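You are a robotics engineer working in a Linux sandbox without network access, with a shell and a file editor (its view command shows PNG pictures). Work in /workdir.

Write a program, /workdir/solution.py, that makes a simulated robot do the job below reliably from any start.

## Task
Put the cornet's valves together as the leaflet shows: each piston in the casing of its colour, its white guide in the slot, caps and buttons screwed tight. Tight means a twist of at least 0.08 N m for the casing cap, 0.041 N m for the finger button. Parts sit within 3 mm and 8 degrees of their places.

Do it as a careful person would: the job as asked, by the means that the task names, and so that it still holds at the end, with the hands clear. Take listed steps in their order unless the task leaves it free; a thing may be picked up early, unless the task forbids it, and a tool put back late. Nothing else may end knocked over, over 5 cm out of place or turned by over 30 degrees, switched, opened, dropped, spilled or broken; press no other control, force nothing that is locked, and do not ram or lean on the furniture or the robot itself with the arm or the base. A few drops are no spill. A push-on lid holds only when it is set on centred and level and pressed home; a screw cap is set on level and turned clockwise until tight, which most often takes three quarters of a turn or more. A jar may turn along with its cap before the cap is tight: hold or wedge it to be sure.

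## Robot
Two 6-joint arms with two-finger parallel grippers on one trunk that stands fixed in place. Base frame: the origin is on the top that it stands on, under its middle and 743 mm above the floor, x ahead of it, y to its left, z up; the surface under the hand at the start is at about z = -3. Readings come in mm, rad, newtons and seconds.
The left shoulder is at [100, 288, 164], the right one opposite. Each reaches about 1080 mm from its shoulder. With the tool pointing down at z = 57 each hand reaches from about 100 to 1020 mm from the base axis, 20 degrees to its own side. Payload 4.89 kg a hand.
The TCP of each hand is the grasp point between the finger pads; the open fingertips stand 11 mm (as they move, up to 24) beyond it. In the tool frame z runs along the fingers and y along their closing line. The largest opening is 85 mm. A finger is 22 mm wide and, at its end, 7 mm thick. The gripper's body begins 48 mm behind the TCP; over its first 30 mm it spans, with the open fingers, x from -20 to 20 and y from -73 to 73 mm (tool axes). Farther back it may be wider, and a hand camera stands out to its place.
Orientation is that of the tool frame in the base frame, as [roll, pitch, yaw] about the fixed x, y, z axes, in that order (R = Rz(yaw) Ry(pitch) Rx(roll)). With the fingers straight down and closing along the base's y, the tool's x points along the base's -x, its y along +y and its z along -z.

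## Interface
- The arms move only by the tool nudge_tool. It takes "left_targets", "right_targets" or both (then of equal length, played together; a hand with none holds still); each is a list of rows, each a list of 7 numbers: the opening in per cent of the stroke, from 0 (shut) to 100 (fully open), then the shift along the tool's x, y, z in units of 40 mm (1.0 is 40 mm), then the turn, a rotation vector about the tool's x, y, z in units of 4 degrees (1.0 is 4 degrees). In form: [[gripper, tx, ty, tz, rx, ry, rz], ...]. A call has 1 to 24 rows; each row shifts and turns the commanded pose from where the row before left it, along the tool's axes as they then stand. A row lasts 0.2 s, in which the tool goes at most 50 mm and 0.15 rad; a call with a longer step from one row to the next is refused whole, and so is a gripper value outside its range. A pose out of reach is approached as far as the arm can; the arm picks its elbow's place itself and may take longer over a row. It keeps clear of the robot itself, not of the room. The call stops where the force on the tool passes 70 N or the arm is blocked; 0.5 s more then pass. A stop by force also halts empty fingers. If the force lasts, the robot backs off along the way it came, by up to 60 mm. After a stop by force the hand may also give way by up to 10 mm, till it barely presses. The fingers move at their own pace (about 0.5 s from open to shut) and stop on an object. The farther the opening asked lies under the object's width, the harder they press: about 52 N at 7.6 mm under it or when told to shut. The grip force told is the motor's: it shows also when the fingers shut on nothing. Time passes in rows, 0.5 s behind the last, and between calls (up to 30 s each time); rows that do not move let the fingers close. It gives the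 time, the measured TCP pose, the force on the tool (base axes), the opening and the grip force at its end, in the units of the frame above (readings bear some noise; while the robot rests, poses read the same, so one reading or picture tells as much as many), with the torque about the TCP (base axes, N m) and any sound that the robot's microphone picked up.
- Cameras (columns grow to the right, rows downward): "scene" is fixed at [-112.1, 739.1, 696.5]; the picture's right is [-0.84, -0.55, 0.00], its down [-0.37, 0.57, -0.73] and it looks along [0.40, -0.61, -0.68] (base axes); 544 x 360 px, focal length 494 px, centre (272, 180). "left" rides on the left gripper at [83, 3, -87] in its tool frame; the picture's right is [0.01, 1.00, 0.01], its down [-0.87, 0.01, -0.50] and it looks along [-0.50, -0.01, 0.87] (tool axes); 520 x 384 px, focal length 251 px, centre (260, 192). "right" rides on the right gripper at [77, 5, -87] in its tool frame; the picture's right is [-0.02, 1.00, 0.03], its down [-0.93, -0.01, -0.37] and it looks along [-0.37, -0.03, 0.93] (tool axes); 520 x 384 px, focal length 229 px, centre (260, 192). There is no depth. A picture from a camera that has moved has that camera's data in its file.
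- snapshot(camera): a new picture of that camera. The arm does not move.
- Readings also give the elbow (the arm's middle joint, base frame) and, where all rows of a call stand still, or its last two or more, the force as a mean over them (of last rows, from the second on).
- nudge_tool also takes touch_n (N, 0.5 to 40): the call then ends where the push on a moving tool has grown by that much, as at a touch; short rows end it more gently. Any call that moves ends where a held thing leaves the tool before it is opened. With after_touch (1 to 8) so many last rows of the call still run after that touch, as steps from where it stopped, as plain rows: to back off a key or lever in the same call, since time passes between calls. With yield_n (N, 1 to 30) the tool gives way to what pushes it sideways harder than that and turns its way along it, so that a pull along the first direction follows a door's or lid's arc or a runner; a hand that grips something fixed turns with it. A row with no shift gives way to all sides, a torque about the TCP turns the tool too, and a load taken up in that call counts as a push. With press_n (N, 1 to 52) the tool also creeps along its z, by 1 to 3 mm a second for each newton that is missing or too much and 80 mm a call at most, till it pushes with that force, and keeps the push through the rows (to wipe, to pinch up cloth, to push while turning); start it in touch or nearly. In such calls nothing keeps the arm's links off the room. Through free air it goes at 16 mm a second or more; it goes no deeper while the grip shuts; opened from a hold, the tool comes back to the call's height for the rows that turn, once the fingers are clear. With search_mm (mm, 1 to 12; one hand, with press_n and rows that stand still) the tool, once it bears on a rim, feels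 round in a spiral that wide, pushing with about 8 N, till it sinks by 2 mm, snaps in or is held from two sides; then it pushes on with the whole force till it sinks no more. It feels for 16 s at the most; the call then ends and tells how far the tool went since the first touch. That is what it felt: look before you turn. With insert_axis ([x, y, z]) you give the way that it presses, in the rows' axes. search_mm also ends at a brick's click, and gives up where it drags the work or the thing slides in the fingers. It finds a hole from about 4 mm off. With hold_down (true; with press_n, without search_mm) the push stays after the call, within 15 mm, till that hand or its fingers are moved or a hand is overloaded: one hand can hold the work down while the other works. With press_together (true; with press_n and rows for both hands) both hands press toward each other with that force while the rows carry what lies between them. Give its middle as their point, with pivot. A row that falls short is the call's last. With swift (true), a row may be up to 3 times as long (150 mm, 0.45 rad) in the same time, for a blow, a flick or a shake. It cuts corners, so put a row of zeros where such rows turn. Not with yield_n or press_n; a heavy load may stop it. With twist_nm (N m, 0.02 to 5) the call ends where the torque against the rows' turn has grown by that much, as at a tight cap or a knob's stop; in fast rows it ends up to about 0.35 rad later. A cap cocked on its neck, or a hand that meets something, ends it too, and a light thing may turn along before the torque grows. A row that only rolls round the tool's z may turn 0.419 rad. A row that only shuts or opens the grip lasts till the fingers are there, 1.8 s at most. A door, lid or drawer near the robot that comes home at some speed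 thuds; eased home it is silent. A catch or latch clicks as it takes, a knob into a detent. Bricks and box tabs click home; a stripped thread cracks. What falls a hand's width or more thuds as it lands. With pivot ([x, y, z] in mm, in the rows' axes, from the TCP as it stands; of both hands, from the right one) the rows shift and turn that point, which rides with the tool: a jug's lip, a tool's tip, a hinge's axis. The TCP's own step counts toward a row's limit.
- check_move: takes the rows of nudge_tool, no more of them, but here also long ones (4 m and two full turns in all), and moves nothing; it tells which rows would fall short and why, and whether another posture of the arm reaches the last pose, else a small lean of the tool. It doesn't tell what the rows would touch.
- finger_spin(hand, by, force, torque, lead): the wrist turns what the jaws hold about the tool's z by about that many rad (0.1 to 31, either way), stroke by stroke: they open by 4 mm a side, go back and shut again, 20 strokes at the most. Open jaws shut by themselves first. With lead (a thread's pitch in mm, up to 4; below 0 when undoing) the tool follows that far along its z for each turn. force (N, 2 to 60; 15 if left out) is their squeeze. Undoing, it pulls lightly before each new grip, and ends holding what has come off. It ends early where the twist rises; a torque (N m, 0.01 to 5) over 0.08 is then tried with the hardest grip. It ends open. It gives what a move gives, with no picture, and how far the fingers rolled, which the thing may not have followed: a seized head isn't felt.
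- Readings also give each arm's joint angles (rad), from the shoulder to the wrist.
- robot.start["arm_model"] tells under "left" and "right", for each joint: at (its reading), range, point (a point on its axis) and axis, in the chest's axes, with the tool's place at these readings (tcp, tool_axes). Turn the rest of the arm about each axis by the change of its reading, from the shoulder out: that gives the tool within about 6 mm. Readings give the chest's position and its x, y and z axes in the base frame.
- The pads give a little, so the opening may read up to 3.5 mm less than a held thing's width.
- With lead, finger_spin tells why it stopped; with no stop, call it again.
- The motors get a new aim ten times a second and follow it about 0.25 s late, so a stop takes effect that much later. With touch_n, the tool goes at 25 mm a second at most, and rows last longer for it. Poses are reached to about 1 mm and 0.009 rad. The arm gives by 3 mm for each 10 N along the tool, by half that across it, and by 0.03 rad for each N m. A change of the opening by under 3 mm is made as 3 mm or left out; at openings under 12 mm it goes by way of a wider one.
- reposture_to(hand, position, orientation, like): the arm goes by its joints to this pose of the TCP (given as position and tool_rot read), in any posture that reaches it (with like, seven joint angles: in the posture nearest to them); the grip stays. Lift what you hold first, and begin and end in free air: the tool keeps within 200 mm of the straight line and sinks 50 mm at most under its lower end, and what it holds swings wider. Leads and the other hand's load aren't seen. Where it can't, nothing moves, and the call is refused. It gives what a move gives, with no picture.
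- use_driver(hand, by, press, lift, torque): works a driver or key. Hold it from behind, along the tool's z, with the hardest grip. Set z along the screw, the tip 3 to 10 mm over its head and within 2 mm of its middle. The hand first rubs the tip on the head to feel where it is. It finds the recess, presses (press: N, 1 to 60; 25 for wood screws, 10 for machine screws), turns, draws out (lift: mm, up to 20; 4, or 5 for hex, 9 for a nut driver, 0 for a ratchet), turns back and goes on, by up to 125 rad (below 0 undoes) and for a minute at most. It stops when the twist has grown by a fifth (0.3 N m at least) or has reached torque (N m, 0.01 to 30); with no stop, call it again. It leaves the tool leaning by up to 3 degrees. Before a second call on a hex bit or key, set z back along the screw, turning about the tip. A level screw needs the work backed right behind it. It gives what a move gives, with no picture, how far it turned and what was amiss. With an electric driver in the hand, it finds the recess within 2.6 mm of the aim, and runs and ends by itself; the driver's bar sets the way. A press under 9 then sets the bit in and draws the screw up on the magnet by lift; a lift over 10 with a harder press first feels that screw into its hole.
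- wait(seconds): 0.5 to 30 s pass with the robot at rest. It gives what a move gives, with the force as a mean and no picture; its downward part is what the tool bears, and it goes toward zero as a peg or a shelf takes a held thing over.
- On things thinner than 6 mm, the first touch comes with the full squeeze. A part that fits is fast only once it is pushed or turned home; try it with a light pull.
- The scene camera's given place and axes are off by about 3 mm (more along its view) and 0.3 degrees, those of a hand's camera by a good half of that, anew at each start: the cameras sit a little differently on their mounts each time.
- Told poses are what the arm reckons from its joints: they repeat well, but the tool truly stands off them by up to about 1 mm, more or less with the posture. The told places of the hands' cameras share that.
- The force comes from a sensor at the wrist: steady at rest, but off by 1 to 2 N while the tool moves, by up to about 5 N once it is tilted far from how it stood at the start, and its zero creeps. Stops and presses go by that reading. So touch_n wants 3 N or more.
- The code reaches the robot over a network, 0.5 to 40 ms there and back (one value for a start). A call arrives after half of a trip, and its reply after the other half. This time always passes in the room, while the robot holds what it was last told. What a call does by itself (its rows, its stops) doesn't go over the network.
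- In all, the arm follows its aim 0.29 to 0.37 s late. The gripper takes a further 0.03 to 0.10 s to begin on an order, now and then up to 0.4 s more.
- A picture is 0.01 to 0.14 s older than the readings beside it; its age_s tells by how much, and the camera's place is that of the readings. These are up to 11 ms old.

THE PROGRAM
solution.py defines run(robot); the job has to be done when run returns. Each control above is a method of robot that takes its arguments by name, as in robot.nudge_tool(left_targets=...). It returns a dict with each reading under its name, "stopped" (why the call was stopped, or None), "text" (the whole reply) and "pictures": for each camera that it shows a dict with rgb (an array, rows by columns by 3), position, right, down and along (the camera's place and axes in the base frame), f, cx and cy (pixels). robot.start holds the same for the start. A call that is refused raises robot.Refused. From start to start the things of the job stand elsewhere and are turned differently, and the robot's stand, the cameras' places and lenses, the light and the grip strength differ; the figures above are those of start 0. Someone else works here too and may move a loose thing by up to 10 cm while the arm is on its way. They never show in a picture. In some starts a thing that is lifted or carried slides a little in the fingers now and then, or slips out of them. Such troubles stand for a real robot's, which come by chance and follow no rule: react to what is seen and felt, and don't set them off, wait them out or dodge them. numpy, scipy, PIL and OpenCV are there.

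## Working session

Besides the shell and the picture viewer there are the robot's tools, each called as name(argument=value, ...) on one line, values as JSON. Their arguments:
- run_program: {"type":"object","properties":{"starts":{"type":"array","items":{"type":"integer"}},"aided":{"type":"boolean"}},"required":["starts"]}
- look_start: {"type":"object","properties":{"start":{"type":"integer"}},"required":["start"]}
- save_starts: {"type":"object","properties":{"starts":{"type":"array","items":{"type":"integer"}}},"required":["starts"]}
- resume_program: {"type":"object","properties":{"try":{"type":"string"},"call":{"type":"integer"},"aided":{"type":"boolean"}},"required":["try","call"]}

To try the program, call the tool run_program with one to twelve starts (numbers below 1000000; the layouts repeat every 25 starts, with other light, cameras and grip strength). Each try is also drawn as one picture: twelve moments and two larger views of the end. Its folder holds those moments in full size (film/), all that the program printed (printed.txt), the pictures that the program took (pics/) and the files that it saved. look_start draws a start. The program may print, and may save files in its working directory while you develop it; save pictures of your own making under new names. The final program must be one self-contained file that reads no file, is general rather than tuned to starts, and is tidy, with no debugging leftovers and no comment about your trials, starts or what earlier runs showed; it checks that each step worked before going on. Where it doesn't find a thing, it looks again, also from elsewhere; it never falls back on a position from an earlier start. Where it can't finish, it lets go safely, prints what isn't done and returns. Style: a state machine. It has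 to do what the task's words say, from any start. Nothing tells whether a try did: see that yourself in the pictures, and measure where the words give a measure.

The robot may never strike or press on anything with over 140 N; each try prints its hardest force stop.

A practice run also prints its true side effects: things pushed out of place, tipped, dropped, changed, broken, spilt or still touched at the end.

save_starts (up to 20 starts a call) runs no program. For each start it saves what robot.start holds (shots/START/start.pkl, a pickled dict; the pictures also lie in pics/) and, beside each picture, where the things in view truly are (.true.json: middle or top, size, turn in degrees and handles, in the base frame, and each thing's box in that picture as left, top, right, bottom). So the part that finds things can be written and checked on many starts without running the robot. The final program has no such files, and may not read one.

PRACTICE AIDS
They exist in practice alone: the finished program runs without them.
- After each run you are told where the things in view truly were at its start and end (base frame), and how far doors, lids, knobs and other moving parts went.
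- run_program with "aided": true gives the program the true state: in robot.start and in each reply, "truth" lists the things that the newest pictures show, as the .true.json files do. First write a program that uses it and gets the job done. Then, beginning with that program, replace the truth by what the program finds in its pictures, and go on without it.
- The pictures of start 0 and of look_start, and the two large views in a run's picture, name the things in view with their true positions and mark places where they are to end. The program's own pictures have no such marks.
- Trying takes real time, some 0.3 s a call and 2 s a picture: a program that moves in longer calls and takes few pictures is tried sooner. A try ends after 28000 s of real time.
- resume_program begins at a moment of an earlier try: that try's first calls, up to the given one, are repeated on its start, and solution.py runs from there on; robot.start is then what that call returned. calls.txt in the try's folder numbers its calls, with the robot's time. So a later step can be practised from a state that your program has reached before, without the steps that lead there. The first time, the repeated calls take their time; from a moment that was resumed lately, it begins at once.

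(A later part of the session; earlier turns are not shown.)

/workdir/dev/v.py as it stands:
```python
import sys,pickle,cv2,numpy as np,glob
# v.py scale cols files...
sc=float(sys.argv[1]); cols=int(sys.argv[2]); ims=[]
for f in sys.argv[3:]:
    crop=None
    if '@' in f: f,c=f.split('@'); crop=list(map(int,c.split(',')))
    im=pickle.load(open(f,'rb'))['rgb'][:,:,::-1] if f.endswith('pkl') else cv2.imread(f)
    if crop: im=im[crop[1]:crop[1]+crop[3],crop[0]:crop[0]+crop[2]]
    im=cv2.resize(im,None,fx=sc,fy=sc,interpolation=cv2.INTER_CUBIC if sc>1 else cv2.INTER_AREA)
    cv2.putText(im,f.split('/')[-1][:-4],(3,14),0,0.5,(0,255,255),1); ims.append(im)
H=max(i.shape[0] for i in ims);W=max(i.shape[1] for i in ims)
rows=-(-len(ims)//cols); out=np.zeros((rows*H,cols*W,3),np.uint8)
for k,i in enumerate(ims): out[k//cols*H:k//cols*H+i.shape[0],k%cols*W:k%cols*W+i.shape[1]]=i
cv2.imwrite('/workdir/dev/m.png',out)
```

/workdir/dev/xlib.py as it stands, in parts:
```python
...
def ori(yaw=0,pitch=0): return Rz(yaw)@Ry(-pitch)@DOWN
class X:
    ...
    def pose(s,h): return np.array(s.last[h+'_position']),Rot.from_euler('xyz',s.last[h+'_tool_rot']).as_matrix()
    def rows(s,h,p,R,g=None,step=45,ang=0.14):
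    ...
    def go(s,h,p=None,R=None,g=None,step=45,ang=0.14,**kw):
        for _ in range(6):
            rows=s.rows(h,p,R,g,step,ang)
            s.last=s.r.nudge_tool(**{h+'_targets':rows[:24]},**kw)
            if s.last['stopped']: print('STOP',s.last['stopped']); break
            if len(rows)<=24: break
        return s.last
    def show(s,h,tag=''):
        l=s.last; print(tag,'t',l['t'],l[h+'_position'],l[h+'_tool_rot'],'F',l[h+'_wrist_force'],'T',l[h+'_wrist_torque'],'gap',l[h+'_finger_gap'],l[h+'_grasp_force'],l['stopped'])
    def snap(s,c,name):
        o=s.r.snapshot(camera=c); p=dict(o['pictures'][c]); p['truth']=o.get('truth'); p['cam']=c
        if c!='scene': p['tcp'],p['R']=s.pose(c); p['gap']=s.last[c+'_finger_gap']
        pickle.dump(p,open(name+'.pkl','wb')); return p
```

View /workdir/dev/m.png

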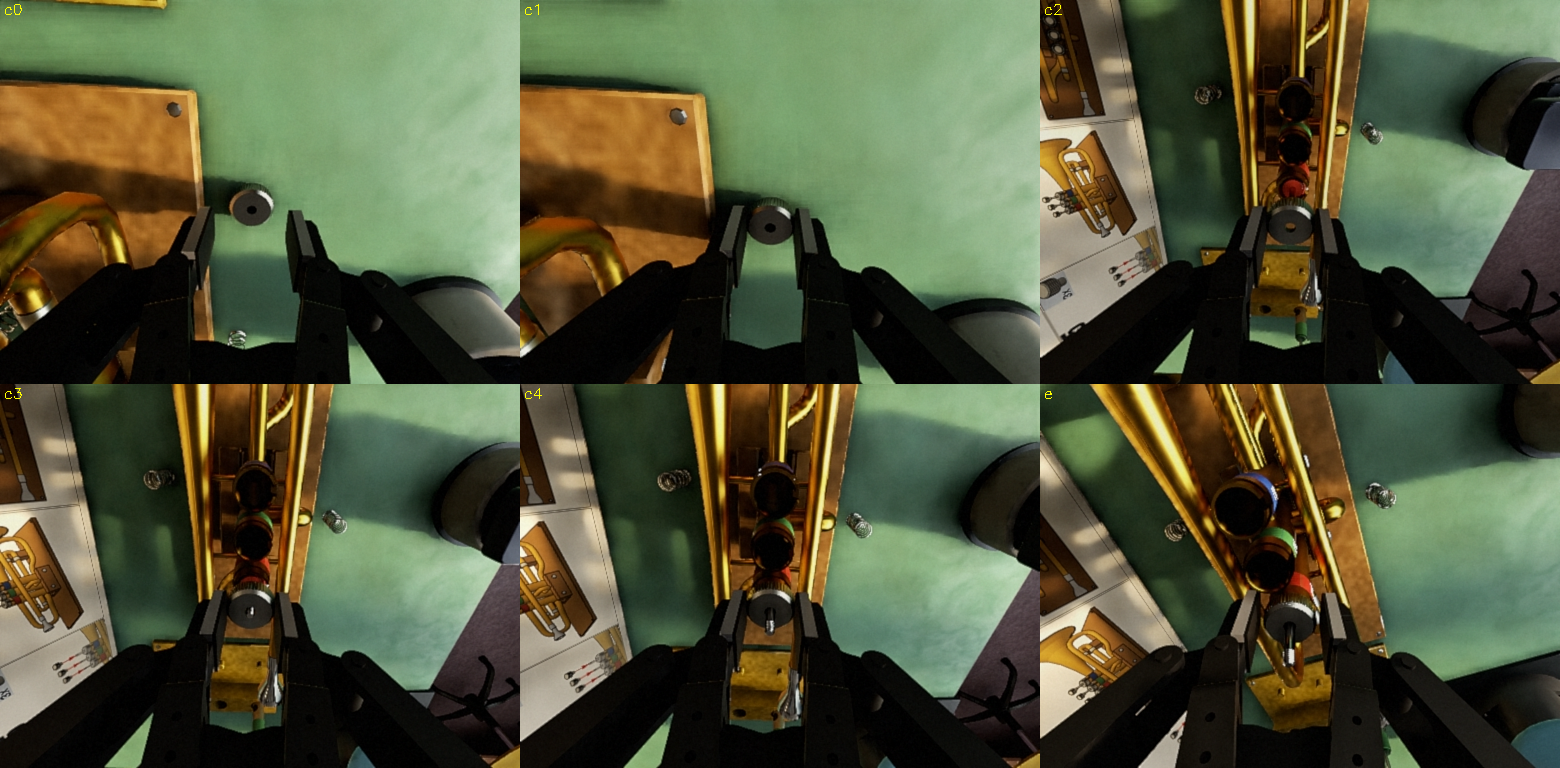

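```bash
cd /workdir && tail -2 runs/012_start1/calls.txt && cat > dev/e3.py <<'EOF'
def run(robot):
    x=X(robot); h='right'
    def raw(rows,tag='',**kw):
        x.last=robot.nudge_tool(right_targets=[[x.grip[h],*r] for r in rows],**kw)
        if tag: x.show(h,tag)
        t=x.last['text']
        if 'heard' in t: print('   ',t[t.index('heard'):])
    def tr(n,near):
        p=x.snap(h,n)
        for t in p['truth'] or []:
            if 'cap' in t['name'] and np.hypot(t['centre'][0]-near[0],t['centre'][1]-near[1])<15: print('   ',n,t['name'],t['centre'],t.get('yaw'),t.get('tilt'))
    Y=90-4.35; C=[257,21.4]
    x.go(h,[*C,160],ori(Y-22),g=33,step=4)
    for i in range(24):
        x.grip[h]=33/.85; raw([[0]*6,[0,0,0,0,0,-5.5],[0,0,0,0,0,-5.5]])
        x.grip[h]=24/.85; raw([[0]*6])
        raw([[0,0,0,0,0,1]]*11,'turn',twist_nm=0.12)
        if x.last['stopped']: print(x.last['stopped']); break
    tr('a',C)
    raw([[0]*6]*4,'still')
    for i in range(12):
        raw([[0,0,0,0,0,.5],[0]*6,[0]*6,[0]*6],'more'); tr('b',C)
    x.grip[h]=33/.85; raw([[0]*6],'open'); tr('e',C)
EOF
cat dev/xlib.py dev/e3.py > solution.py
```

```text
128 150.8 s nudge_tool
129 150.8 s snapshot
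```

resume_program(try="012_start1", call=129, aided=true)

```text
start 1: the program ran to its end; ended at 194 s after 41 calls; force stops 0; side effects: the hand isn't clear of cornet cap3; picture: runs/013_start1/film.png
truly, at the start (base frame, mm): valve spring middle [171.0, 16.0, 13.0], turned -179.0 degrees; red piston middle [319.0, 298.0, 57.0], turned -59.0 degrees; valve spring middle [347.0, -32.0, 13.0], turned -81.0 degrees; green piston middle [260.0, 303.0, 57.0], turned -144.0 degrees; valve spring middle [141.0, -39.0, 13.0], turned -102.0 degrees; blue piston middle [379.0, 293.0, 57.0], turned -74.0 degrees; casing cap middle [195.0, -252.0, 7.0], turned -129.0 degrees; finger button middle [255.0, -251.0, 10.0], turned 33.0 degrees; casing cap middle [269.0, -392.0, -1.0], turned 178.0 degrees; finger button middle [245.0, -301.0, 10.0], turned -29.0 degrees; casing cap middle [150.0, -127.0, -1.0], turned 86.0 degrees; finger button middle [421.0, -281.0, 2.0], turned 77.0 degrees; leaflet middle [542.0, 27.0, 127.0], turned -99.0 degrees
truly, at the end (base frame, mm): valve spring middle [171.0, 16.0, 13.0], turned -179.0 degrees; red piston middle [256.0, 22.0, 116.0], turned -95.0 degrees; valve spring middle [347.0, -32.0, 13.0], turned -81.0 degrees; green piston middle [260.0, 303.0, 57.0], turned -144.0 degrees; blue piston middle [379.0, 293.0, 57.0], turned -74.0 degrees; casing cap middle [195.0, -252.0, 7.0], turned -129.0 degrees; finger button middle [255.0, -251.0, 10.0], turned 33.0 degrees; casing cap middle [269.0, -392.0, -1.0], turned 178.0 degrees; finger button middle [245.0, -301.0, 10.0], turned -29.0 degrees; casing cap middle [257.0, 21.0, 138.0], turned 12.0 degrees; leaflet middle [542.0, 27.0, 127.0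], turned -99.0 degrees
n row 11 (right hand): the torque grew by the amount asked; the commanded pose is now the measured one
stopped in row 11 (right hand): the torque grew by the amount asked; the commanded pose is now the measured one
    a casing cap [257.0, 21.0, 138.0] 18.0 0
still t 175.1 [257.2, 21.1, 158.5] [3.141, -0.004, -1.923] F [-0.9, -0.3, -0.1] T [0.05, -0.11, 0.01] gap 26.9 25.4 None
more t 176.6 [257.2, 21.1, 158.5] [3.142, -0.004, -1.955] F [-0.8, -0.3, -0.3] T [0.05, -0.1, 0.12] gap 26.9 25.4 None
    b casing cap [257.0, 21.0, 138.0] 17.0 0
more t 178.0 [257.2, 21.1, 158.5] [-3.141, -0.004, -1.986] F [-0.1, 0.0, -0.1] T [0.01, -0.02, 0.13] gap 26.9 25.5 None
    b casing cap [257.0, 21.0, 138.0] 15.0 0
more t 179.5 [257.2, 21.1, 158.5] [3.142, -0.004, -2.021] F [-0.4, -0.4, -0.4] T [0.06, -0.05, 0.12] gap 26.9 25.6 None
    b casing cap [257.0, 21.0, 138.0] 13.0 0
more t 181.0 [257.2, 21.2, 158.5] [-3.141, -0.003, -2.047] F [0.0, -0.3, -0.5] T [0.03, -0.04, 0.43] gap 26.9 24.5 None
    b casing cap [257.0, 21.0, 138.0] 12.0 0
more t 182.5 [257.3, 21.2, 158.5] [-3.142, -0.002, -2.08] F [0.1, -0.2, -0.5] T [0.01, -0.03, 0.49] gap 26.9 26.0 None
    b casing cap [257.0, 21.0, 138.0] 12.0 0
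more t 183.9 [257.3, 21.3, 158.5] [-3.14, -0.002, -2.115] F [0.4, -0.1, -1.0] T [0.04, -0.04, 0.48] gap 27.2 25.8 None
    b casing cap [257.0, 21.0, 138.0] 12.0 0
more t 185.4 [257.3, 21.4, 158.5] [-3.14, -0.002, -2.152] F [0.5, 0.1, -0.5] T [-0.01, 0.0, 0.52] gap 27.2 25.5 None
    b casing cap [257.0, 21.0, 138.0] 11.0 0
more t 186.9 [257.4, 21.5, 158.5] [3.142, -0.002, -2.185] F [0.4, -0.6, -0.7] T [0.1, -0.02, 0.55] gap 27.2 24.8 None
    b casing cap [257.0, 21.0, 138.0] 11.0 0
more t 188.3 [257.5, 21.5, 158.5] [3.141, -0.002, -2.217] F [0.4, 0.2, -1.1] T [-0.01, -0.04, 0.59] gap 26.9 26.3 None
    b casing cap [257.0, 21.0, 138.0] 11.0 0
more t 189.8 [257.5, 21.6, 158.5] [-3.14, 0.0, -2.257] F [0.3, -0.2, -0.8] T [0.05, -0.06, 0.54] gap 26.9 25.3 None
    b casing cap [257.0, 21.0, 138.0] 11.0 0
more t 191.3 [257.3, 21.3, 158.5] [-3.14, 0.0, -2.29] F [-0.6, 0.0, 0.0] T [0.06, -0.04, 0.53] gap 26.9 25.0 None
    b casing cap [257.0, 21.0, 138.0] 11.0 0
more t 192.7 [257.3, 21.3, 158.5] [-3.14, 0.0, -2.321] F [-0.1, -0.6, -0.5] T [0.1, -0.09, 0.54] gap 26.9 25.8 None
    b casing cap [257.0, 21.0, 138.0] 11.0 0
open t 193.8 [257.3, 21.3, 158.4] [-3.14, 0.0, -2.339] F [-0.5, -0.8, -0.8] T [0.12, -0.07, -0.01] gap 33.3 0.2 None
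    e casing cap [257.0, 21.0, 138.0] 12.0 0
```

```bash
cd /workdir && head -32 runs/013_start1/printed.txt | cut -c1-250
```

```text
turn t 157.2 [257.1, 21.3, 158.8] [-3.14, -0.004, -2.032] F [-0.2, -0.5, -0.5] T [0.08, -0.02, 0.02] gap 26.9 18.5 None
turn t 162.5 [257.1, 21.3, 158.7] [-3.14, -0.004, -2.031] F [-0.1, -0.1, -0.3] T [0.01, 0.0, 0.01] gap 26.9 25.2 None
turn t 167.8 [257.2, 21.2, 158.6] [3.141, -0.004, -2.028] F [-0.2, -0.8, -0.4] T [0.12, -0.01, 0.02] gap 26.9 25.4 None
turn t 173.7 [257.2, 21.1, 158.5] [-3.142, -0.003, -1.92] F [-0.9, -0.1, -0.2] T [0.03, -0.11, -0.05] gap 26.9 25.2 stopped in row 11 (right hand): the torque grew by the amount asked; the commanded pose is now the measured one
stopped in row 11 (right hand): the torque grew by the amount asked; the commanded pose is now the measured one
    a casing cap [257.0, 21.0, 138.0] 18.0 0
still t 175.1 [257.2, 21.1, 158.5] [3.141, -0.004, -1.923] F [-0.9, -0.3, -0.1] T [0.05, -0.11, 0.01] gap 26.9 25.4 None
more t 176.6 [257.2, 21.1, 158.5] [3.142, -0.004, -1.955] F [-0.8, -0.3, -0.3] T [0.05, -0.1, 0.12] gap 26.9 25.4 None
    b casing cap [257.0, 21.0, 138.0] 17.0 0
more t 178.0 [257.2, 21.1, 158.5] [-3.141, -0.004, -1.986] F [-0.1, 0.0, -0.1] T [0.01, -0.02, 0.13] gap 26.9 25.5 None
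    b casing cap [257.0, 21.0, 138.0] 15.0 0
more t 179.5 [257.2, 21.1, 158.5] [3.142, -0.004, -2.021] F [-0.4, -0.4, -0.4] T [0.06, -0.05, 0.12] gap 26.9 25.6 None
    b casing cap [257.0, 21.0, 138.0] 13.0 0
more t 181.0 [257.2, 21.2, 158.5] [-3.141, -0.003, -2.047] F [0.0, -0.3, -0.5] T [0.03, -0.04, 0.43] gap 26.9 24.5 None
    b casing cap [257.0, 21.0, 138.0] 12.0 0
more t 182.5 [257.3, 21.2, 158.5] [-3.142, -0.002, -2.08] F [0.1, -0.2, -0.5] T [0.01, -0.03, 0.49] gap 26.9 26.0 None
    b casing cap [257.0, 21.0, 138.0] 12.0 0
more t 183.9 [257.3, 21.3, 158.5] [-3.14, -0.002, -2.115] F [0.4, -0.1, -1.0] T [0.04, -0.04, 0.48] gap 27.2 25.8 None
    b casing cap [257.0, 21.0, 138.0] 12.0 0
more t 185.4 [257.3, 21.4, 158.5] [-3.14, -0.002, -2.152] F [0.5, 0.1, -0.5] T [-0.01, 0.0, 0.52] gap 27.2 25.5 None
    b casing cap [257.0, 21.0, 138.0] 11.0 0
more t 186.9 [257.4, 21.5, 158.5] [3.142, -0.002, -2.185] F [0.4, -0.6, -0.7] T [0.1, -0.02, 0.55] gap 27.2 24.8 None
    b casing cap [257.0, 21.0, 138.0] 11.0 0
more t 188.3 [257.5, 21.5, 158.5] [3.141, -0.002, -2.217] F [0.4, 0.2, -1.1] T [-0.01, -0.04, 0.59] gap 26.9 26.3 None
    b casing cap [257.0, 21.0, 138.0] 11.0 0
more t 189.8 [257.5, 21.6, 158.5] [-3.14, 0.0, -2.257] F [0.3, -0.2, -0.8] T [0.05, -0.06, 0.54] gap 26.9 25.3 None
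    b casing cap [257.0, 21.0, 138.0] 11.0 0
more t 191.3 [257.3, 21.3, 158.5] [-3.14, 0.0, -2.29] F [-0.6, 0.0, 0.0] T [0.06, -0.04, 0.53] gap 26.9 25.0 None
    b casing cap [257.0, 21.0, 138.0] 11.0 0
more t 192.7 [257.3, 21.3, 158.5] [-3.14, 0.0, -2.321] F [-0.1, -0.6, -0.5] T [0.1, -0.09, 0.54] gap 26.9 25.8 None
    b casing cap [257.0, 21.0, 138.0] 11.0 0
open t 193.8 [257.3, 21.3, 158.4] [-3.14, 0.0, -2.339] F [-0.5, -0.8, -0.8] T [0.12, -0.07, -0.01] gap 33.3 0.2 None
```

```bash
cd /workdir && tail -1 runs/013_start1/calls.txt && cat >> dev/xlib.py <<'EOF'
    def raw(s,h,rows,tag='',g=None,**kw):
        if g is not None: s.grip[h]=g/.85
        s.last=s.r.nudge_tool(**{h+'_targets':[[s.grip[h],*r] for r in rows]},**kw)
        if tag: s.show(h,tag)
        t=s.last['text']
        if 'heard' in t: print('   ',t[t.index('heard'):])
    def tr(s,h,n,near,name=''):
        p=s.snap(h,n)
        for t in p['truth'] or []:
            if name in t['name'] and np.hypot(t['centre'][0]-near[0],t['centre'][1]-near[1])<15: print('   ',n,t['name'],t['centre'],t.get('yaw'),t.get('tilt'))
EOF
sed -i "s/l\[h+'_grasp_force'\],l\['stopped'\])/l[h+'_grasp_force'],(l['stopped'] or '')[:70])/" dev/xlib.py
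cat > dev/e4.py <<'EOF'
def run(robot):
    x=X(robot); h='right'; Z=[0]*6
    Y=90-4.35; C=[257,21.4]
    x.go(h,[*C,159],ori(Y-30),g=33,step=4)
    x.raw(h,[Z],g=24)
    for i in range(6): x.raw(h,[[0,0,0,0,0,-1],Z,Z,Z],'undo')
    x.raw(h,[[0,0,0,0,0,-3]]*3,'undo'); x.tr(h,'a',C,'cap')
    for i in range(16):
        x.raw(h,[[0,0,0,0,0,1],Z,Z,Z,Z]); print(round(x.last['right_tool_rot'][2],3),x.last['right_wrist_torque'][2],end='; ')
    x.tr(h,'a',C,'cap')
    x.raw(h,[Z],g=33)
    x.go(h,[*C,230],ori(Y)); B=[421,-281]
    x.go(h,[*B,230],ori(Y),g=30); x.go(h,[*B,45],ori(Y)); x.tr(h,'b0',B); x.go(h,[*B,25],ori(Y),step=5); x.show(h)
    x.raw(h,[Z],'grip',g=15); x.tr(h,'b1',B)
    x.go(h,[*B,240],ori(Y)); x.go(h,[*C,215],ori(Y)); x.go(h,[*C,205],ori(Y),step=4); x.show(h); x.tr(h,'b2',C)
    x.go(h,[*C,185],ori(Y),step=2,touch_n=3); x.show(h); x.tr(h,'b3',C)
    x.raw(h,[Z]*4,'still')
EOF
cat dev/xlib.py dev/e4.py > solution.py
```

```text
170 193.8 s snapshot
```

resume_program(try="013_start1", call=170, aided=true)

```text
start 1: the program ran to its end; ended at 250 s after 42 calls; force stops 0; side effects: cornet button3 is still touched; picture: runs/014_start1/film.png
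truly, at the start (base frame, mm): valve spring middle [171.0, 16.0, 13.0], turned -179.0 degrees; red piston middle [319.0, 298.0, 57.0], turned -59.0 degrees; valve spring middle [347.0, -32.0, 13.0], turned -81.0 degrees; green piston middle [260.0, 303.0, 57.0], turned -144.0 degrees; valve spring middle [141.0, -39.0, 13.0], turned -102.0 degrees; blue piston middle [379.0, 293.0, 57.0], turned -74.0 degrees; casing cap middle [195.0, -252.0, 7.0], turned -129.0 degrees; finger button middle [255.0, -251.0, 10.0], turned 33.0 degrees; casing cap middle [269.0, -392.0, -1.0], turned 178.0 degrees; finger button middle [245.0, -301.0, 10.0], turned -29.0 degrees; casing cap middle [150.0, -127.0, -1.0], turned 86.0 degrees; finger button middle [421.0, -281.0, 2.0], turned 77.0 degrees; leaflet middle [542.0, 27.0, 127.0], turned -99.0 degrees
truly, at the end (base frame, mm): valve spring middle [171.0, 16.0, 13.0], turned -179.0 degrees; red piston middle [256.0, 21.0, 116.0], turned -95.0 degrees; valve spring middle [347.0, -32.0, 13.0], turned -81.0 degrees; green piston middle [260.0, 303.0, 57.0], turned -144.0 degrees; blue piston middle [379.0, 293.0, 57.0], turned -74.0 degrees; casing cap middle [195.0, -252.0, 7.0], turned -129.0 degrees; finger button middle [255.0, -251.0, 10.0], turned 33.0 degrees; casing cap middle [269.0, -392.0, -1.0], turned 178.0 degrees; finger button middle [245.0, -301.0, 10.0], turned -29.0 degrees; casing cap middle [257.0, 21.0, 138.0], turned 12.0 degrees; finger button middle [257.0, 21.0, 171.0], turned 77.0 degrees; leaflet middle [542.0, 27.0, 127.0], turned -99.0 degrees
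undo t 197.3 [257.2, 21.4, 159.7] [-3.14, 0.002, -2.11] F [-0.3, -0.5, -0.5] T [0.07, 0.01, -0.13] gap 27.2 25.4 
undo t 198.8 [257.2, 21.4, 159.7] [-3.14, 0.002, -2.033] F [-0.1, -0.1, -0.2] T [0.03, 0.01, -0.12] gap 27.2 25.6 
undo t 200.2 [257.2, 21.4, 159.7] [-3.14, 0.002, -1.963] F [-0.1, -0.9, -0.5] T [0.14, 0.0, -0.09] gap 27.2 25.4 
undo t 201.7 [257.2, 21.4, 159.7] [-3.14, 0.002, -1.895] F [-0.3, -0.6, -0.3] T [0.08, -0.03, -0.06] gap 27.2 26.1 
undo t 203.1 [257.2, 21.4, 159.7] [-3.14, 0.001, -1.829] F [-0.3, -0.1, -0.2] T [0.04, -0.02, -0.05] gap 27.2 25.5 
undo t 204.5 [257.2, 21.4, 159.7] [-3.14, 0.002, -1.756] F [-0.5, -0.2, -0.4] T [0.04, -0.06, -0.02] gap 27.2 25.5 
undo t 205.8 [257.1, 21.4, 159.8] [3.142, 0.002, -1.124] F [-0.3, -0.4, -0.8] T [0.06, -0.01, -0.02] gap 27.2 25.7 
    a casing cap [257.0, 21.0, 138.0] 72.0 0
-1.196 0.01; -1.265 0.0; -1.33 0.0; -1.403 -0.01; -1.473 0.01; -1.541 0.01; -1.616 0.0; -1.683 -0.01; -1.752 0.02; -1.82 0.04; -1.892 0.06; -1.96 0.07; -2.027 0.07; -2.098 0.1; -2.168 0.11; -2.225 0.58;     a casing cap [257.0, 21.0, 138.0] 11.0 0
    b0 finger button [421.0, -281.0, 2.0] 77.0 0
 t 240.1 [420.9, -280.8, 25.1] [-3.135, -0.004, -1.644] F [0.2, -0.4, -0.5] T [0.07, 0.04, 0.0] gap 30.1 0.0 
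grip t 241.2 [421.0, -280.1, 25.2] [-3.135, -0.004, -1.644] F [-0.6, -0.8, -0.2] T [0.13, -0.11, 0.0] gap 17.9 17.7 
    b1 finger button [421.0, -280.0, 2.0] 77.0 0
 t 246.4 [257.6, 21.1, 205.1] [-3.14, -0.006, -1.646] F [0.1, 0.3, 0.0] T [-0.03, 0.02, 0.0] gap 17.9 16.7 
    b2 red piston [256.0, 22.0, 116.0] -95.0 0
    b2 casing cap [257.0, 21.0, 138.0] 12.0 0
    b2 finger button [258.0, 21.0, 182.0] 77.0 0
STOP stopped in row 8 (right hand): the force on the tool changed by as much as was asked; the commanded pose now lies on the row's line, as far along as the tool got
 t 248.6 [257.0, 21.0, 193.6] [-3.138, 0.004, -1.646] F [-0.2, 0.4, -0.7] T [-0.04, -0.14, 0.01] gap 17.9 16.8 stopped in row 8 (right hand): the force on the tool changed by as muc
    b3 red piston [256.0, 21.0, 116.0] -95.0 0
    b3 casing cap [257.0, 21.0, 138.0] 12.0 0
    b3 finger button [257.0, 21.0, 170.0] 77.0 0
still t 250.1 [257.2, 21.1, 194.7] [3.136, 0.004, -1.646] F [-0.5, -0.3, -0.3] T [0.06, -0.07, 0.0] gap 17.9 16.8
```

```bash
cd /workdir && tail -1 runs/014_start1/calls.txt && cat > dev/e5.py <<'EOF'
def run(robot):
    x=X(robot); h='right'; Z=[0]*6
    Y=90-4.35; C=[257,21.4]
    x.raw(h,[Z,Z],'open',g=24); x.tr(h,'a',C)
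    for i in range(20):
        x.raw(h,[Z]+[[0,0,0,0,0,-4]]*(4 if i else 2),g=24)
        x.raw(h,[Z],g=15)
        x.raw(h,[[0,0,0,0,0,1]]*16,'turn',twist_nm=0.05); x.tr(h,'d',C,'button')
        if x.last['stopped']: break
    for i in range(16):
        x.raw(h,[[0,0,0,0,0,.5],Z,Z,Z,Z]); print(round(x.last['right_tool_rot'][2],3),x.last['right_wrist_torque'][2],end='; ')
        if i%4==3: x.tr(h,'d',C,'on')
    x.raw(h,[Z],g=24)
    x.go(h,[*C,230],ori(Y)); x.tr(h,'e',C)
EOF
cat dev/xlib.py dev/e5.py > solution.py
```

```text
212 250.1 s nudge_tool
```

resume_program(try="014_start1", call=212, aided=true)

```text
start 1: the program ran to its end; ended at 374 s after 81 calls; force stops 0; side effects: none; picture: runs/015_start1/film.png
truly, at the start (base frame, mm): valve spring middle [171.0, 16.0, 13.0], turned -179.0 degrees; red piston middle [319.0, 298.0, 57.0], turned -59.0 degrees; valve spring middle [347.0, -32.0, 13.0], turned -81.0 degrees; green piston middle [260.0, 303.0, 57.0], turned -144.0 degrees; valve spring middle [141.0, -39.0, 13.0], turned -102.0 degrees; blue piston middle [379.0, 293.0, 57.0], turned -74.0 degrees; casing cap middle [195.0, -252.0, 7.0], turned -129.0 degrees; finger button middle [255.0, -251.0, 10.0], turned 33.0 degrees; casing cap middle [269.0, -392.0, -1.0], turned 178.0 degrees; finger button middle [245.0, -301.0, 10.0], turned -29.0 degrees; casing cap middle [150.0, -127.0, -1.0], turned 86.0 degrees; finger button middle [421.0, -281.0, 2.0], turned 77.0 degrees; leaflet middle [542.0, 27.0, 127.0], turned -99.0 degrees
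truly, at the end (base frame, mm): valve spring middle [171.0, 16.0, 13.0], turned -179.0 degrees; red piston middle [256.0, 21.0, 115.0], turned -100.0 degrees; valve spring middle [347.0, -32.0, 13.0], turned -81.0 degrees; green piston middle [260.0, 303.0, 57.0], turned -144.0 degrees; blue piston middle [379.0, 293.0, 57.0], turned -74.0 degrees; casing cap middle [195.0, -252.0, 7.0], turned -129.0 degrees; finger button middle [255.0, -251.0, 10.0], turned 33.0 degrees; casing cap middle [269.0, -392.0, -1.0], turned 178.0 degrees; finger button middle [245.0, -301.0, 10.0], turned -29.0 degrees; casing cap middle [257.0, 21.0, 138.0], turned 12.0 degrees; finger button middle [257.0, 21.0, 168.0], turned -62.0 degrees; leaflet middle [542.0, 27.0, 127.0], turned -99.0 degrees
2, -0.18, 0.0] gap 17.9 17.3 
    d finger button [257.0, 21.0, 169.0] -180.0 0
turn t 284.1 [257.2, 21.5, 194.0] [3.14, 0.007, -2.199] F [0.0, -0.9, -0.2] T [0.14, -0.05, 0.0] gap 17.9 16.5 
    d finger button [257.0, 21.0, 169.0] 116.0 0
turn t 290.8 [257.2, 21.5, 194.3] [-3.14, 0.004, -2.201] F [1.1, 0.1, -1.0] T [-0.07, -0.23, 0.0] gap 17.9 18.9 
    d finger button [257.0, 21.0, 169.0] 52.0 0
turn t 297.8 [257.2, 21.7, 194.0] [-3.138, 0.0, -2.201] F [1.1, 0.0, -1.5] T [0.06, -0.01, 0.0] gap 17.9 17.5 
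    d finger button [257.0, 21.0, 169.0] -12.0 0
turn t 304.9 [257.3, 21.4, 194.1] [3.142, 0.002, -2.199] F [1.0, -0.4, -0.9] T [0.02, -0.18, -0.01] gap 17.9 16.8 
    d finger button [257.0, 21.0, 168.0] -76.0 0
turn t 312.0 [257.0, 21.5, 194.3] [-3.14, 0.003, -2.201] F [2.8, -0.2, -0.6] T [0.03, -0.07, 0.0] gap 17.9 19.1 
    d finger button [257.0, 21.0, 168.0] -139.0 0
turn t 318.8 [257.0, 21.5, 194.0] [3.142, 0.005, -2.201] F [2.4, -0.2, -0.7] T [0.01, -0.11, 0.01] gap 17.9 17.5 
    d finger button [257.0, 21.0, 168.0] 157.0 0
turn t 326.0 [257.0, 21.7, 194.6] [-3.14, 0.007, -2.204] F [2.3, -0.3, -1.0] T [0.04, -0.21, 0.0] gap 17.9 17.8 
    d finger button [257.0, 21.0, 168.0] 92.0 0
turn t 332.8 [257.3, 21.6, 194.3] [-3.142, 0.003, -2.202] F [0.9, -0.4, -0.8] T [0.01, -0.2, 0.0] gap 17.9 16.8 
    d finger button [257.0, 21.0, 168.0] 28.0 0
turn t 339.5 [257.2, 21.6, 194.0] [3.14, 0.007, -2.201] F [0.1, 0.0, -0.6] T [0.01, -0.01, 0.01] gap 17.9 17.7 
    d finger button [257.0, 21.0, 168.0] -36.0 0
turn t 345.1 [257.1, 21.6, 194.6] [-3.138, 0.004, -1.443] F [-0.8, 0.3, -0.3] T [0.1, -0.14, -0.04] gap 17.9 17.4 stopped in row 7 (right hand): the torque grew by the amount asked; th
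    d finger button [257.0, 21.0, 168.0] -56.0 0
-1.476 0.02; -1.513 0.02; -1.548 0.02; -1.58 0.24;     d red piston [256.0, 21.0, 115.0] -100.0 0
    d finger button [257.0, 21.0, 168.0] -62.0 0
-1.611 0.26; -1.648 0.35; -1.675 0.36; -1.711 0.41;     d red piston [256.0, 21.0, 115.0] -100.0 0
    d finger button [257.0, 21.0, 168.0] -63.0 0
-1.742 0.43; -1.782 0.37; -1.815 0.39; -1.853 0.35;     d red piston [256.0, 21.0, 115.0] -100.0 0
    d finger button [257.0, 21.0, 168.0] -63.0 0
-1.888 0.38; -1.921 0.35; -1.96 0.31; -1.993 0.31;     d red piston [256.0, 21.0, 115.0] -100.0 0
    d finger button [257.0, 21.0, 168.0] -62.0 0
    e red piston [256.0, 21.0, 115.0] -100.0 0
    e casing cap [257.0, 21.0, 138.0] 12.0 0
    e finger button [257.0, 21.0, 168.0] -62.0 0
```

```bash
cd /workdir && head -14 runs/015_start1/printed.txt | cut -c1-170; python dev/v.py 2 3 runs/014_start1/{b0,b1,b2,b3}.pkl@130,100,260,220 runs/015_start1/{a,e}.pkl@130,100,260,220
```

```text
open t 251.1 [257.2, 20.9, 194.7] [3.137, 0.003, -1.646] F [-0.7, -0.4, -0.4] T [0.08, -0.1, 0.01] gap 24.0 0.4 
    a red piston [256.0, 21.0, 116.0] -95.0 0
    a casing cap [257.0, 21.0, 138.0] 12.0 0
    a finger button [257.0, 21.0, 170.0] 76.0 0
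turn t 257.3 [257.0, 21.3, 194.5] [3.14, -0.002, -2.199] F [-0.3, -1.1, -0.7] T [0.1, -0.06, 0.0] gap 17.9 16.8 
    d finger button [257.0, 21.0, 170.0] 12.0 0
turn t 264.0 [257.2, 21.5, 194.3] [3.141, 0.006, -2.201] F [-0.1, -0.3, -0.4] T [0.04, -0.04, 0.02] gap 17.9 18.4 
    d finger button [257.0, 21.0, 170.0] -52.0 0
turn t 270.8 [257.2, 21.5, 194.0] [-3.141, 0.005, -2.205] F [-0.5, 0.2, -0.6] T [-0.02, -0.06, 0.0] gap 17.9 18.4 
    d finger button [257.0, 21.0, 170.0] -116.0 0
turn t 277.5 [257.4, 21.5, 194.3] [3.14, 0.005, -2.204] F [1.3, 0.0, -0.3] T [-0.02, -0.18, 0.0] gap 17.9 17.3 
    d finger button [257.0, 21.0, 169.0] -180.0 0
turn t 284.1 [257.2, 21.5, 194.0] [3.14, 0.007, -2.199] F [0.0, -0.9, -0.2] T [0.14, -0.05, 0.0] gap 17.9 16.5 
    d finger button [257.0, 21.0, 169.0] 116.0 0
```

View /workdir/dev/m.png

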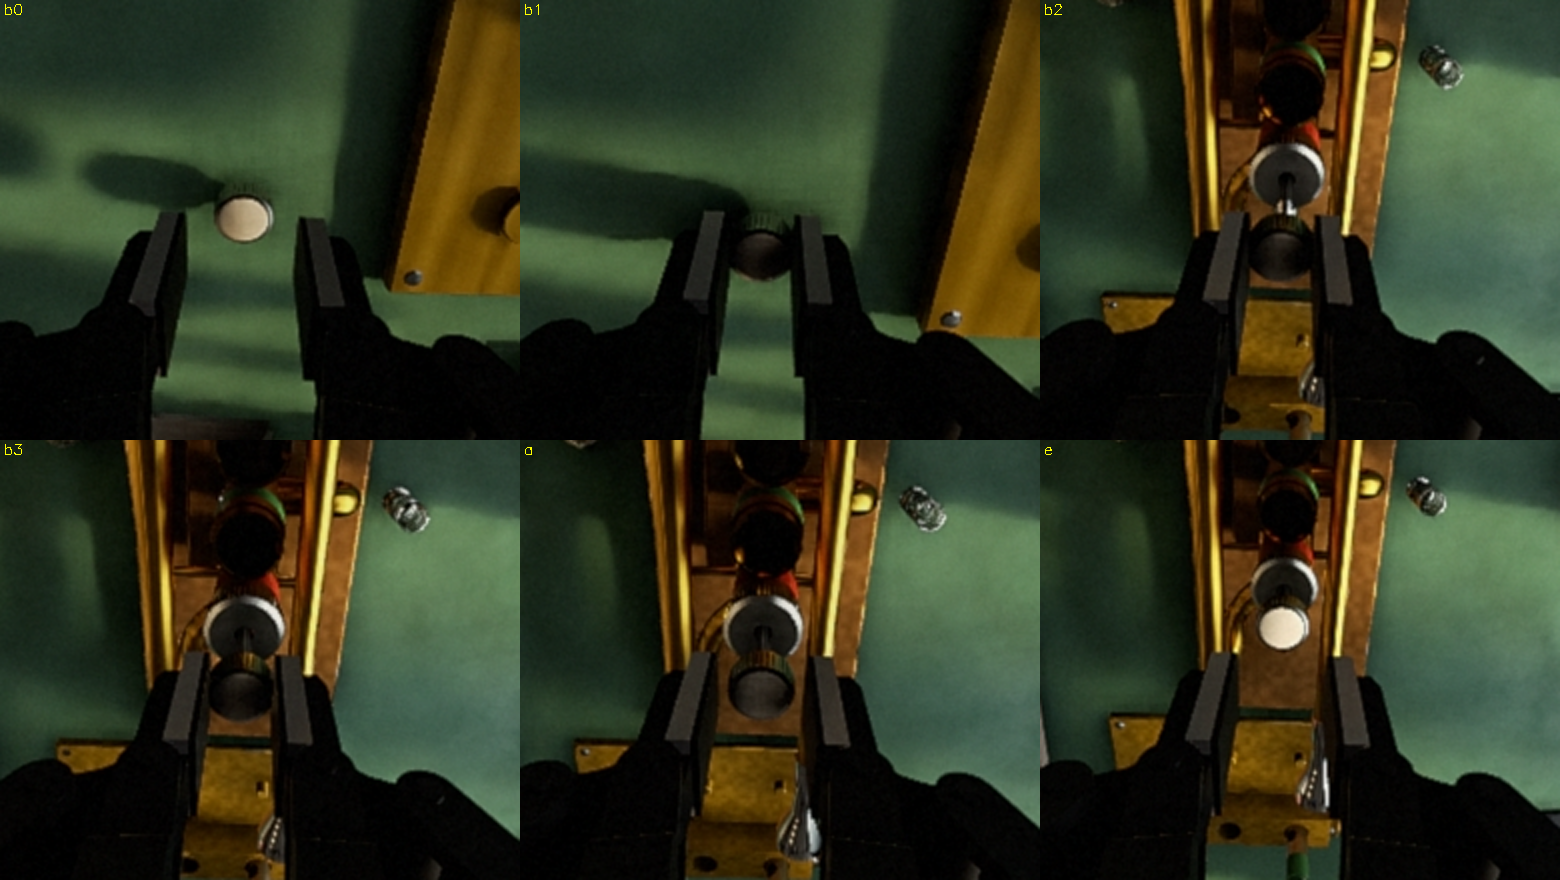

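```bash
cd /workdir
cat > dev/e6.py <<'EOF'
def run(robot):
    x=X(robot); h='right'; Z=[0]*6
    Y=90-4.35; C=np.array([256.7,21.4,0])
    x.go(h,[257,21.4,230],ori(0),g=40)
    x.go(h,[150,-127,230],ori(0)); x.go(h,[150,-127,40],ori(0)); x.go(h,[150,-127,21],ori(0),step=5); x.show(h)
    x.raw(h,[Z],'grip',g=24); x.tr(h,'c1',(150,-127))
    x.go(h,[150,-127,230],ori(0)); x.go(h,C+[0,0,205],ori(Y))
    for d in ([0,0],[.6,0],[1.2,0],[-.6,0],[-1.2,0],[0,.6],[0,1.2],[0,-.6],[0,-1.2]):
        x.go(h,C+[*d,196],ori(Y),step=4); x.go(h,C+[*d,178],ori(Y),step=2,touch_n=4); x.show(h,str(d)); x.tr(h,'a',C,'cap')
        x.go(h,C+[*d,205],ori(Y),step=8)
    d=[1.5,1.0]
    x.go(h,C+[*d,192],ori(Y),step=4)
    x.raw(h,[Z]*2,'search',press_n=4,search_mm=3); print(x.last['text'][-500:]); x.tr(h,'b',C)
EOF
cat dev/xlib.py dev/e6.py | sed "s/print('STOP',s.last\['stopped'\]); //" > solution.py
```

```text
(no output)
```

resume_program(try="011_start1", call=56, aided=true)

```text
start 1: the program ran to its end; ended at 121 s after 47 calls; force stops 0; side effects: cornet cap3 is still touched; picture: runs/016_start1/film.png
truly, at the start (base frame, mm): valve spring middle [171.0, 16.0, 13.0], turned -179.0 degrees; red piston middle [319.0, 298.0, 57.0], turned -59.0 degrees; valve spring middle [347.0, -32.0, 13.0], turned -81.0 degrees; green piston middle [260.0, 303.0, 57.0], turned -144.0 degrees; valve spring middle [141.0, -39.0, 13.0], turned -102.0 degrees; blue piston middle [379.0, 293.0, 57.0], turned -74.0 degrees; casing cap middle [195.0, -252.0, 7.0], turned -129.0 degrees; finger button middle [255.0, -251.0, 10.0], turned 33.0 degrees; casing cap middle [269.0, -392.0, -1.0], turned 178.0 degrees; finger button middle [245.0, -301.0, 10.0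], turned -29.0 degrees; casing cap middle [150.0, -127.0, -1.0], turned 86.0 degrees; finger button middle [421.0, -281.0, 2.0], turned 77.0 degrees; leaflet middle [542.0, 27.0, 127.0], turned -99.0 degrees
truly, at the end (base frame, mm): valve spring middle [171.0, 16.0, 13.0], turned -179.0 degrees; red piston middle [256.0, 22.0, 116.0], turned -96.0 degrees; valve spring middle [347.0, -32.0, 13.0], turned -81.0 degrees; green piston middle [260.0, 303.0, 57.0], turned -144.0 degrees; blue piston middle [379.0, 293.0, 57.0], turned -74.0 degrees; casing cap middle [195.0, -252.0, 7.0], turned -129.0 degrees; finger button middle [255.0, -251.0, 10.0], turned 33.0 degrees; casing cap middle [269.0, -392.0, -1.0], turned 178.0 degrees; finger button middle [245.0, -301.0, 10.0], turned -29.0 degrees; casing cap middle [258.0, 22.0, 144.0], turned 171.0 degrees; leaflet middle [542.0, 27.0, 127.0], turned -99.0 degrees
14] F [-0.7, -0.6, -0.7] T [0.09, -0.11, 0.02] gap 27.2 26.0 
    c1 casing cap [150.0, -126.0, 0.0] 85.0 0
[0, 0] t 69.5 [257.1, 21.4, 178.2] [-3.137, 0.002, -1.649] F [-0.2, -0.1, -0.5] T [0.01, -0.02, 0.01] gap 27.2 25.5 
    a casing cap [257.0, 21.0, 158.0] 171.0 1
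[0.6, 0] t 74.9 [257.0, 22.0, 177.3] [-3.136, -0.007, -1.64] F [-0.6, -0.8, -0.6] T [0.12, -0.1, 0.03] gap 27.2 25.0 
    a casing cap [257.0, 22.0, 157.0] 171.0 1
[1.2, 0] t 80.0 [258.1, 21.8, 177.0] [-3.136, 0.0, -1.648] F [0.1, -0.5, 0.2] T [0.08, 0.03, 0.0] gap 27.2 25.2 
    a casing cap [258.0, 22.0, 157.0] 171.0 1
[-0.6, 0] t 85.4 [256.2, 21.8, 178.1] [3.138, 0.002, -1.639] F [-0.7, -0.2, -0.2] T [0.03, -0.12, 0.01] gap 27.2 25.6 
    a casing cap [256.0, 22.0, 158.0] 171.0 0
[-1.2, 0] t 91.0 [256.1, 21.0, 178.8] [3.138, 0.002, -1.647] F [0.3, -0.4, -0.2] T [0.09, -0.09, 0.02] gap 27.2 25.6 stopped in row 10 (right hand): the force on the tool changed by as mu
    a casing cap [256.0, 21.0, 159.0] 171.0 0
[0, 0.6] t 96.1 [257.0, 22.2, 177.4] [-3.137, -0.007, -1.648] F [-0.2, -0.4, 0.4] T [0.07, -0.02, 0.0] gap 27.2 25.9 
    a casing cap [257.0, 22.0, 157.0] 171.0 1
[0, 1.2] t 101.5 [256.7, 22.2, 178.0] [-3.136, 0.002, -1.639] F [-0.5, -0.3, -0.9] T [0.05, -0.09, 0.01] gap 27.2 25.5 
    a casing cap [257.0, 22.0, 158.0] 171.0 1
[0, -0.6] t 106.8 [256.7, 20.9, 178.4] [-3.137, 0.0, -1.648] F [-0.3, 0.0, -0.4] T [0.01, -0.05, 0.01] gap 27.2 25.8 
    a casing cap [257.0, 21.0, 158.0] 171.0 1
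[0, -1.2] t 112.4 [256.9, 19.8, 178.9] [3.138, 0.002, -1.639] F [0.4, 0.3, 0.1] T [0.06, -0.01, 0.0] gap 27.2 25.6 stopped in row 10 (right hand): the force on the tool changed by as mu
    a casing cap [257.0, 20.0, 159.0] 171.0 0
search t 121.2 [258.1, 21.4, 164.3] [-3.138, -0.007, -1.649] F [-1.3, -0.7, 0.0] T [0.13, -0.13, 0.01] gap 27.2 25.7 stopped in row 2 (right hand): it sank and bears again, or is held fro
ht_finger_gap: 27.2
right_grasp_force: 25.7
right_joint angles: [0.873, 0.045, 0.0, 2.007, 2.049, 1.578, -0.621]
right_elbow: [66.9, -401.0, 589.0]
right joints allow a turn about the tool's z of: [3.665, -2.443]
the right tool went since the first touch: [-0.2, -0.4, -17.8]
chest position: [0.0, -0.0, 164.0]
chest axes: [[1.0, 0.0, 0.0], [0.0, 1.0, 0.0], [0.0, 0.0, 1.0]]
stopped in row 2 (right hand): it sank and bears again, or is held from two sides; the commanded pose is now the measured one
    b red piston [256.0, 22.0, 116.0] -96.0 0
    b casing cap [258.0, 22.0, 144.0] 171.0 1
```

```bash
cd /workdir && cat > dev/e7.py <<'EOF'
def run(robot):
    x=X(robot); h='right'; Z=[0]*6
    x.go('left',[520,420,420],ori())
    x.go(h,[257,21,300],ori(90)); x.raw(h,[Z]*3)
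    def err(tag,P,R):
        p,r=x.pose(h); print(tag,np.round(p-P,1),np.round(Rot.from_matrix(r@R.T).as_rotvec()*1000),np.round(x.last['right_joint angles'],3)[[0,1,3,4,5,6]])
    P,R=x.pose(h)
    for i in range(16):
        x.raw(h,[[0,.2/40,0,0,0,0]]); P=P+R[:,1]*.2; err('y',P,R)
    for i in range(8):
        d=-20 if i%2==0 else 20
        x.raw(h,[[0,0,d/200,0,0,0]]*5); P=P+R[:,2]*d; err('z%d'%d,P,R)
        if i>=6: x.raw(h,[Z]*3); err('still',P,R)
    rng=np.random.default_rng(0)
    for i in range(10):
        d=rng.uniform(-30,30,3)
        x.raw(h,[[*(d/80),0,0,0]]*2); P=P+R@d; err('r',P,R)
        x.raw(h,[[*(-d/80),0,0,0]]*2); P=P-R@d; err('b',P,R)
EOF
cat dev/xlib.py dev/e7.py > solution.py
```

```text
(no output)
```

run_program(starts=[1])

```text
start 1: the program ran to its end; ended at 56 s after 49 calls; force stops 0; side effects: none; picture: runs/017_start1/film.png
truly, at the start (base frame, mm): valve spring middle [171.0, 16.0, 13.0], turned -179.0 degrees; red piston middle [319.0, 298.0, 57.0], turned -59.0 degrees; valve spring middle [347.0, -32.0, 13.0], turned -81.0 degrees; green piston middle [260.0, 303.0, 57.0], turned -144.0 degrees; valve spring middle [141.0, -39.0, 13.0], turned -102.0 degrees; blue piston middle [379.0, 293.0, 57.0], turned -74.0 degrees; casing cap middle [195.0, -252.0, 7.0], turned -129.0 degrees; finger button middle [255.0, -251.0, 10.0], turned 33.0 degrees; casing cap middle [269.0, -392.0, -1.0], turned 178.0 degrees; finger button middle [245.0, -301.0, 10.0], turned -29.0 degrees; casing cap middle [150.0, -127.0, -1.0], turned 86.0 degrees; finger button middle [421.0, -281.0, 2.0], turned 77.0 degrees; leaflet middle [542.0, 27.0, 127.0], turned -99.0 degrees
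truly, at the end (base frame, mm): valve spring middle [171.0, 16.0, 13.0], turned -179.0 degrees; red piston middle [319.0, 298.0, 57.0], turned -59.0 degrees; valve spring middle [347.0, -32.0, 13.0], turned -81.0 degrees; green piston middle [260.0, 303.0, 57.0], turned -144.0 degrees; valve spring middle [141.0, -39.0, 13.0], turned -102.0 degrees; blue piston middle [379.0, 293.0, 57.0], turned -74.0 degrees; casing cap middle [195.0, -252.0, 7.0], turned -129.0 degrees; finger button middle [255.0, -251.0, 10.0], turned 33.0 degrees; casing cap middle [269.0, -392.0, -1.0], turned 178.0 degrees; finger button middle [245.0, -301.0, 10.0], turned -29.0 degrees; casing cap middle [150.0, -127.0, -1.0], turned 86.0 degrees; finger button middle [421.0, -281.0, 2.0], turned 77.0 degrees; leaflet middle [542.0, 27.0, 127.0], turned -99.0 degrees
-0.061  1.749  1.686  1.571 -0.695]
y [-0.3  0.4  0.8] [0. 0. 0.] [ 0.874 -0.063  1.751  1.686  1.571 -0.693]
y [-0.   0.3  0.8] [0. 0. 0.] [ 0.874 -0.063  1.751  1.686  1.571 -0.693]
y [0.2 0.3 0.8] [0. 0. 0.] [ 0.874 -0.063  1.751  1.686  1.571 -0.693]
z-20 [0.2 0.1 0.6] [0. 0. 0.] [ 0.874 -0.066  1.703  1.634  1.571 -0.693]
z20 [0.4 0.3 0.4] [0. 0. 0.] [ 0.874 -0.061  1.751  1.686  1.571 -0.693]
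z-20 [0.3 0.2 0.3] [0. 0. 0.] [ 0.874 -0.066  1.703  1.635  1.571 -0.693]
z20 [0.2 0.4 0.1] [0. 0. 0.] [ 0.874 -0.061  1.751  1.686  1.571 -0.693]
z-20 [0.4 0.2 0.4] [0. 0. 0.] [ 0.874 -0.066  1.703  1.635  1.571 -0.693]
z20 [0.2 0.4 0.3] [0. 0. 0.] [ 0.874 -0.061  1.751  1.686  1.571 -0.693]
z-20 [0.4 0.3 1.2] [0. 0. 0.] [ 0.874 -0.066  1.702  1.634  1.571 -0.693]
still [0.5 0.3 1. ] [0. 0. 0.] [ 0.874 -0.066  1.702  1.634  1.571 -0.693]
z20 [0.4 0.6 0.8] [0. 0. 0.] [ 0.874 -0.061  1.749  1.686  1.571 -0.693]
still [0.4 0.6 1. ] [0. 0. 0.] [ 0.874 -0.061  1.749  1.686  1.571 -0.693]
r [0.4 0.4 0.6] [ 2. -0. -0.] [ 0.84  -0.072  1.689  1.616  1.571 -0.728]
b [-0.   0.3  0.5] [-2.  0. -0.] [ 0.876 -0.061  1.751  1.686  1.573 -0.691]
r [-0.2 -0.2  0.7] [-2. -2.  0.] [ 0.946 -0.005  1.759  1.751  1.573 -0.623]
b [ 0.4 -0.1  0.6] [ 2. -0. -0.] [ 0.873 -0.063  1.752  1.688  1.569 -0.695]
r [0.1 0.5 0.4] [-0. -2.  0.] [ 0.89  -0.089  1.782  1.691  1.571 -0.677]
b [ 0.5 -0.2  0.3] [0. 0. 0.] [ 0.874 -0.063  1.751  1.686  1.571 -0.695]
r [-0.2  0.1  0.5] [ 2. -2.  0.] [ 0.871 -0.147  1.751  1.602  1.571 -0.696]
b [-0.  -0.   0.6] [-2.  0. -0.] [ 0.874 -0.061  1.751  1.684  1.571 -0.693]
r [0.1 0.6 0.4] [ 2. -0. -0.] [ 0.798 -0.075  1.799  1.721  1.569 -0.77 ]
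b [-0.   0.6  0.1] [-2. -2.  0.] [ 0.876 -0.061  1.751  1.688  1.573 -0.691]
r [0.  0.2 0.8] [-2. -2.  0.] [ 0.937 -0.038  1.733  1.693  1.573 -0.63 ]
b [0.2 0.1 0.1] [ 2. -0. -0.] [ 0.874 -0.063  1.752  1.688  1.569 -0.695]
r [-0.3  0.4  0.7] [0. 0. 0.] [ 0.885 -0.035  1.653  1.614  1.571 -0.682]
b [0.3 0.5 0.5] [0. 0. 0.] [ 0.874 -0.061  1.751  1.686  1.571 -0.693]
r [0.4 0.4 0.6] [-0. -2.  0.] [ 0.922 -0.017  1.73   1.71   1.573 -0.646]
b [-0.1  0.4  0.6] [ 2. -0. -0.] [ 0.874 -0.063  1.751  1.688  1.569 -0.693]
r [-0.1  0.1  0.7] [0. 0. 0.] [ 0.853 -0.061  1.826  1.763  1.571 -0.714]
b [ 0.4  0.5 -0. ] [-0. -2.  0.] [ 0.876 -0.061  1.751  1.688  1.571 -0.693]
r [-0.1  0.1  0.3] [ 2. -2.  0.] [ 0.852 -0.138  1.843  1.703  1.571 -0.716]
b [ 0.6 -0.1  0.1] [-2.  0. -0.] [ 0.874 -0.061  1.751  1.686  1.573 -0.693]
```

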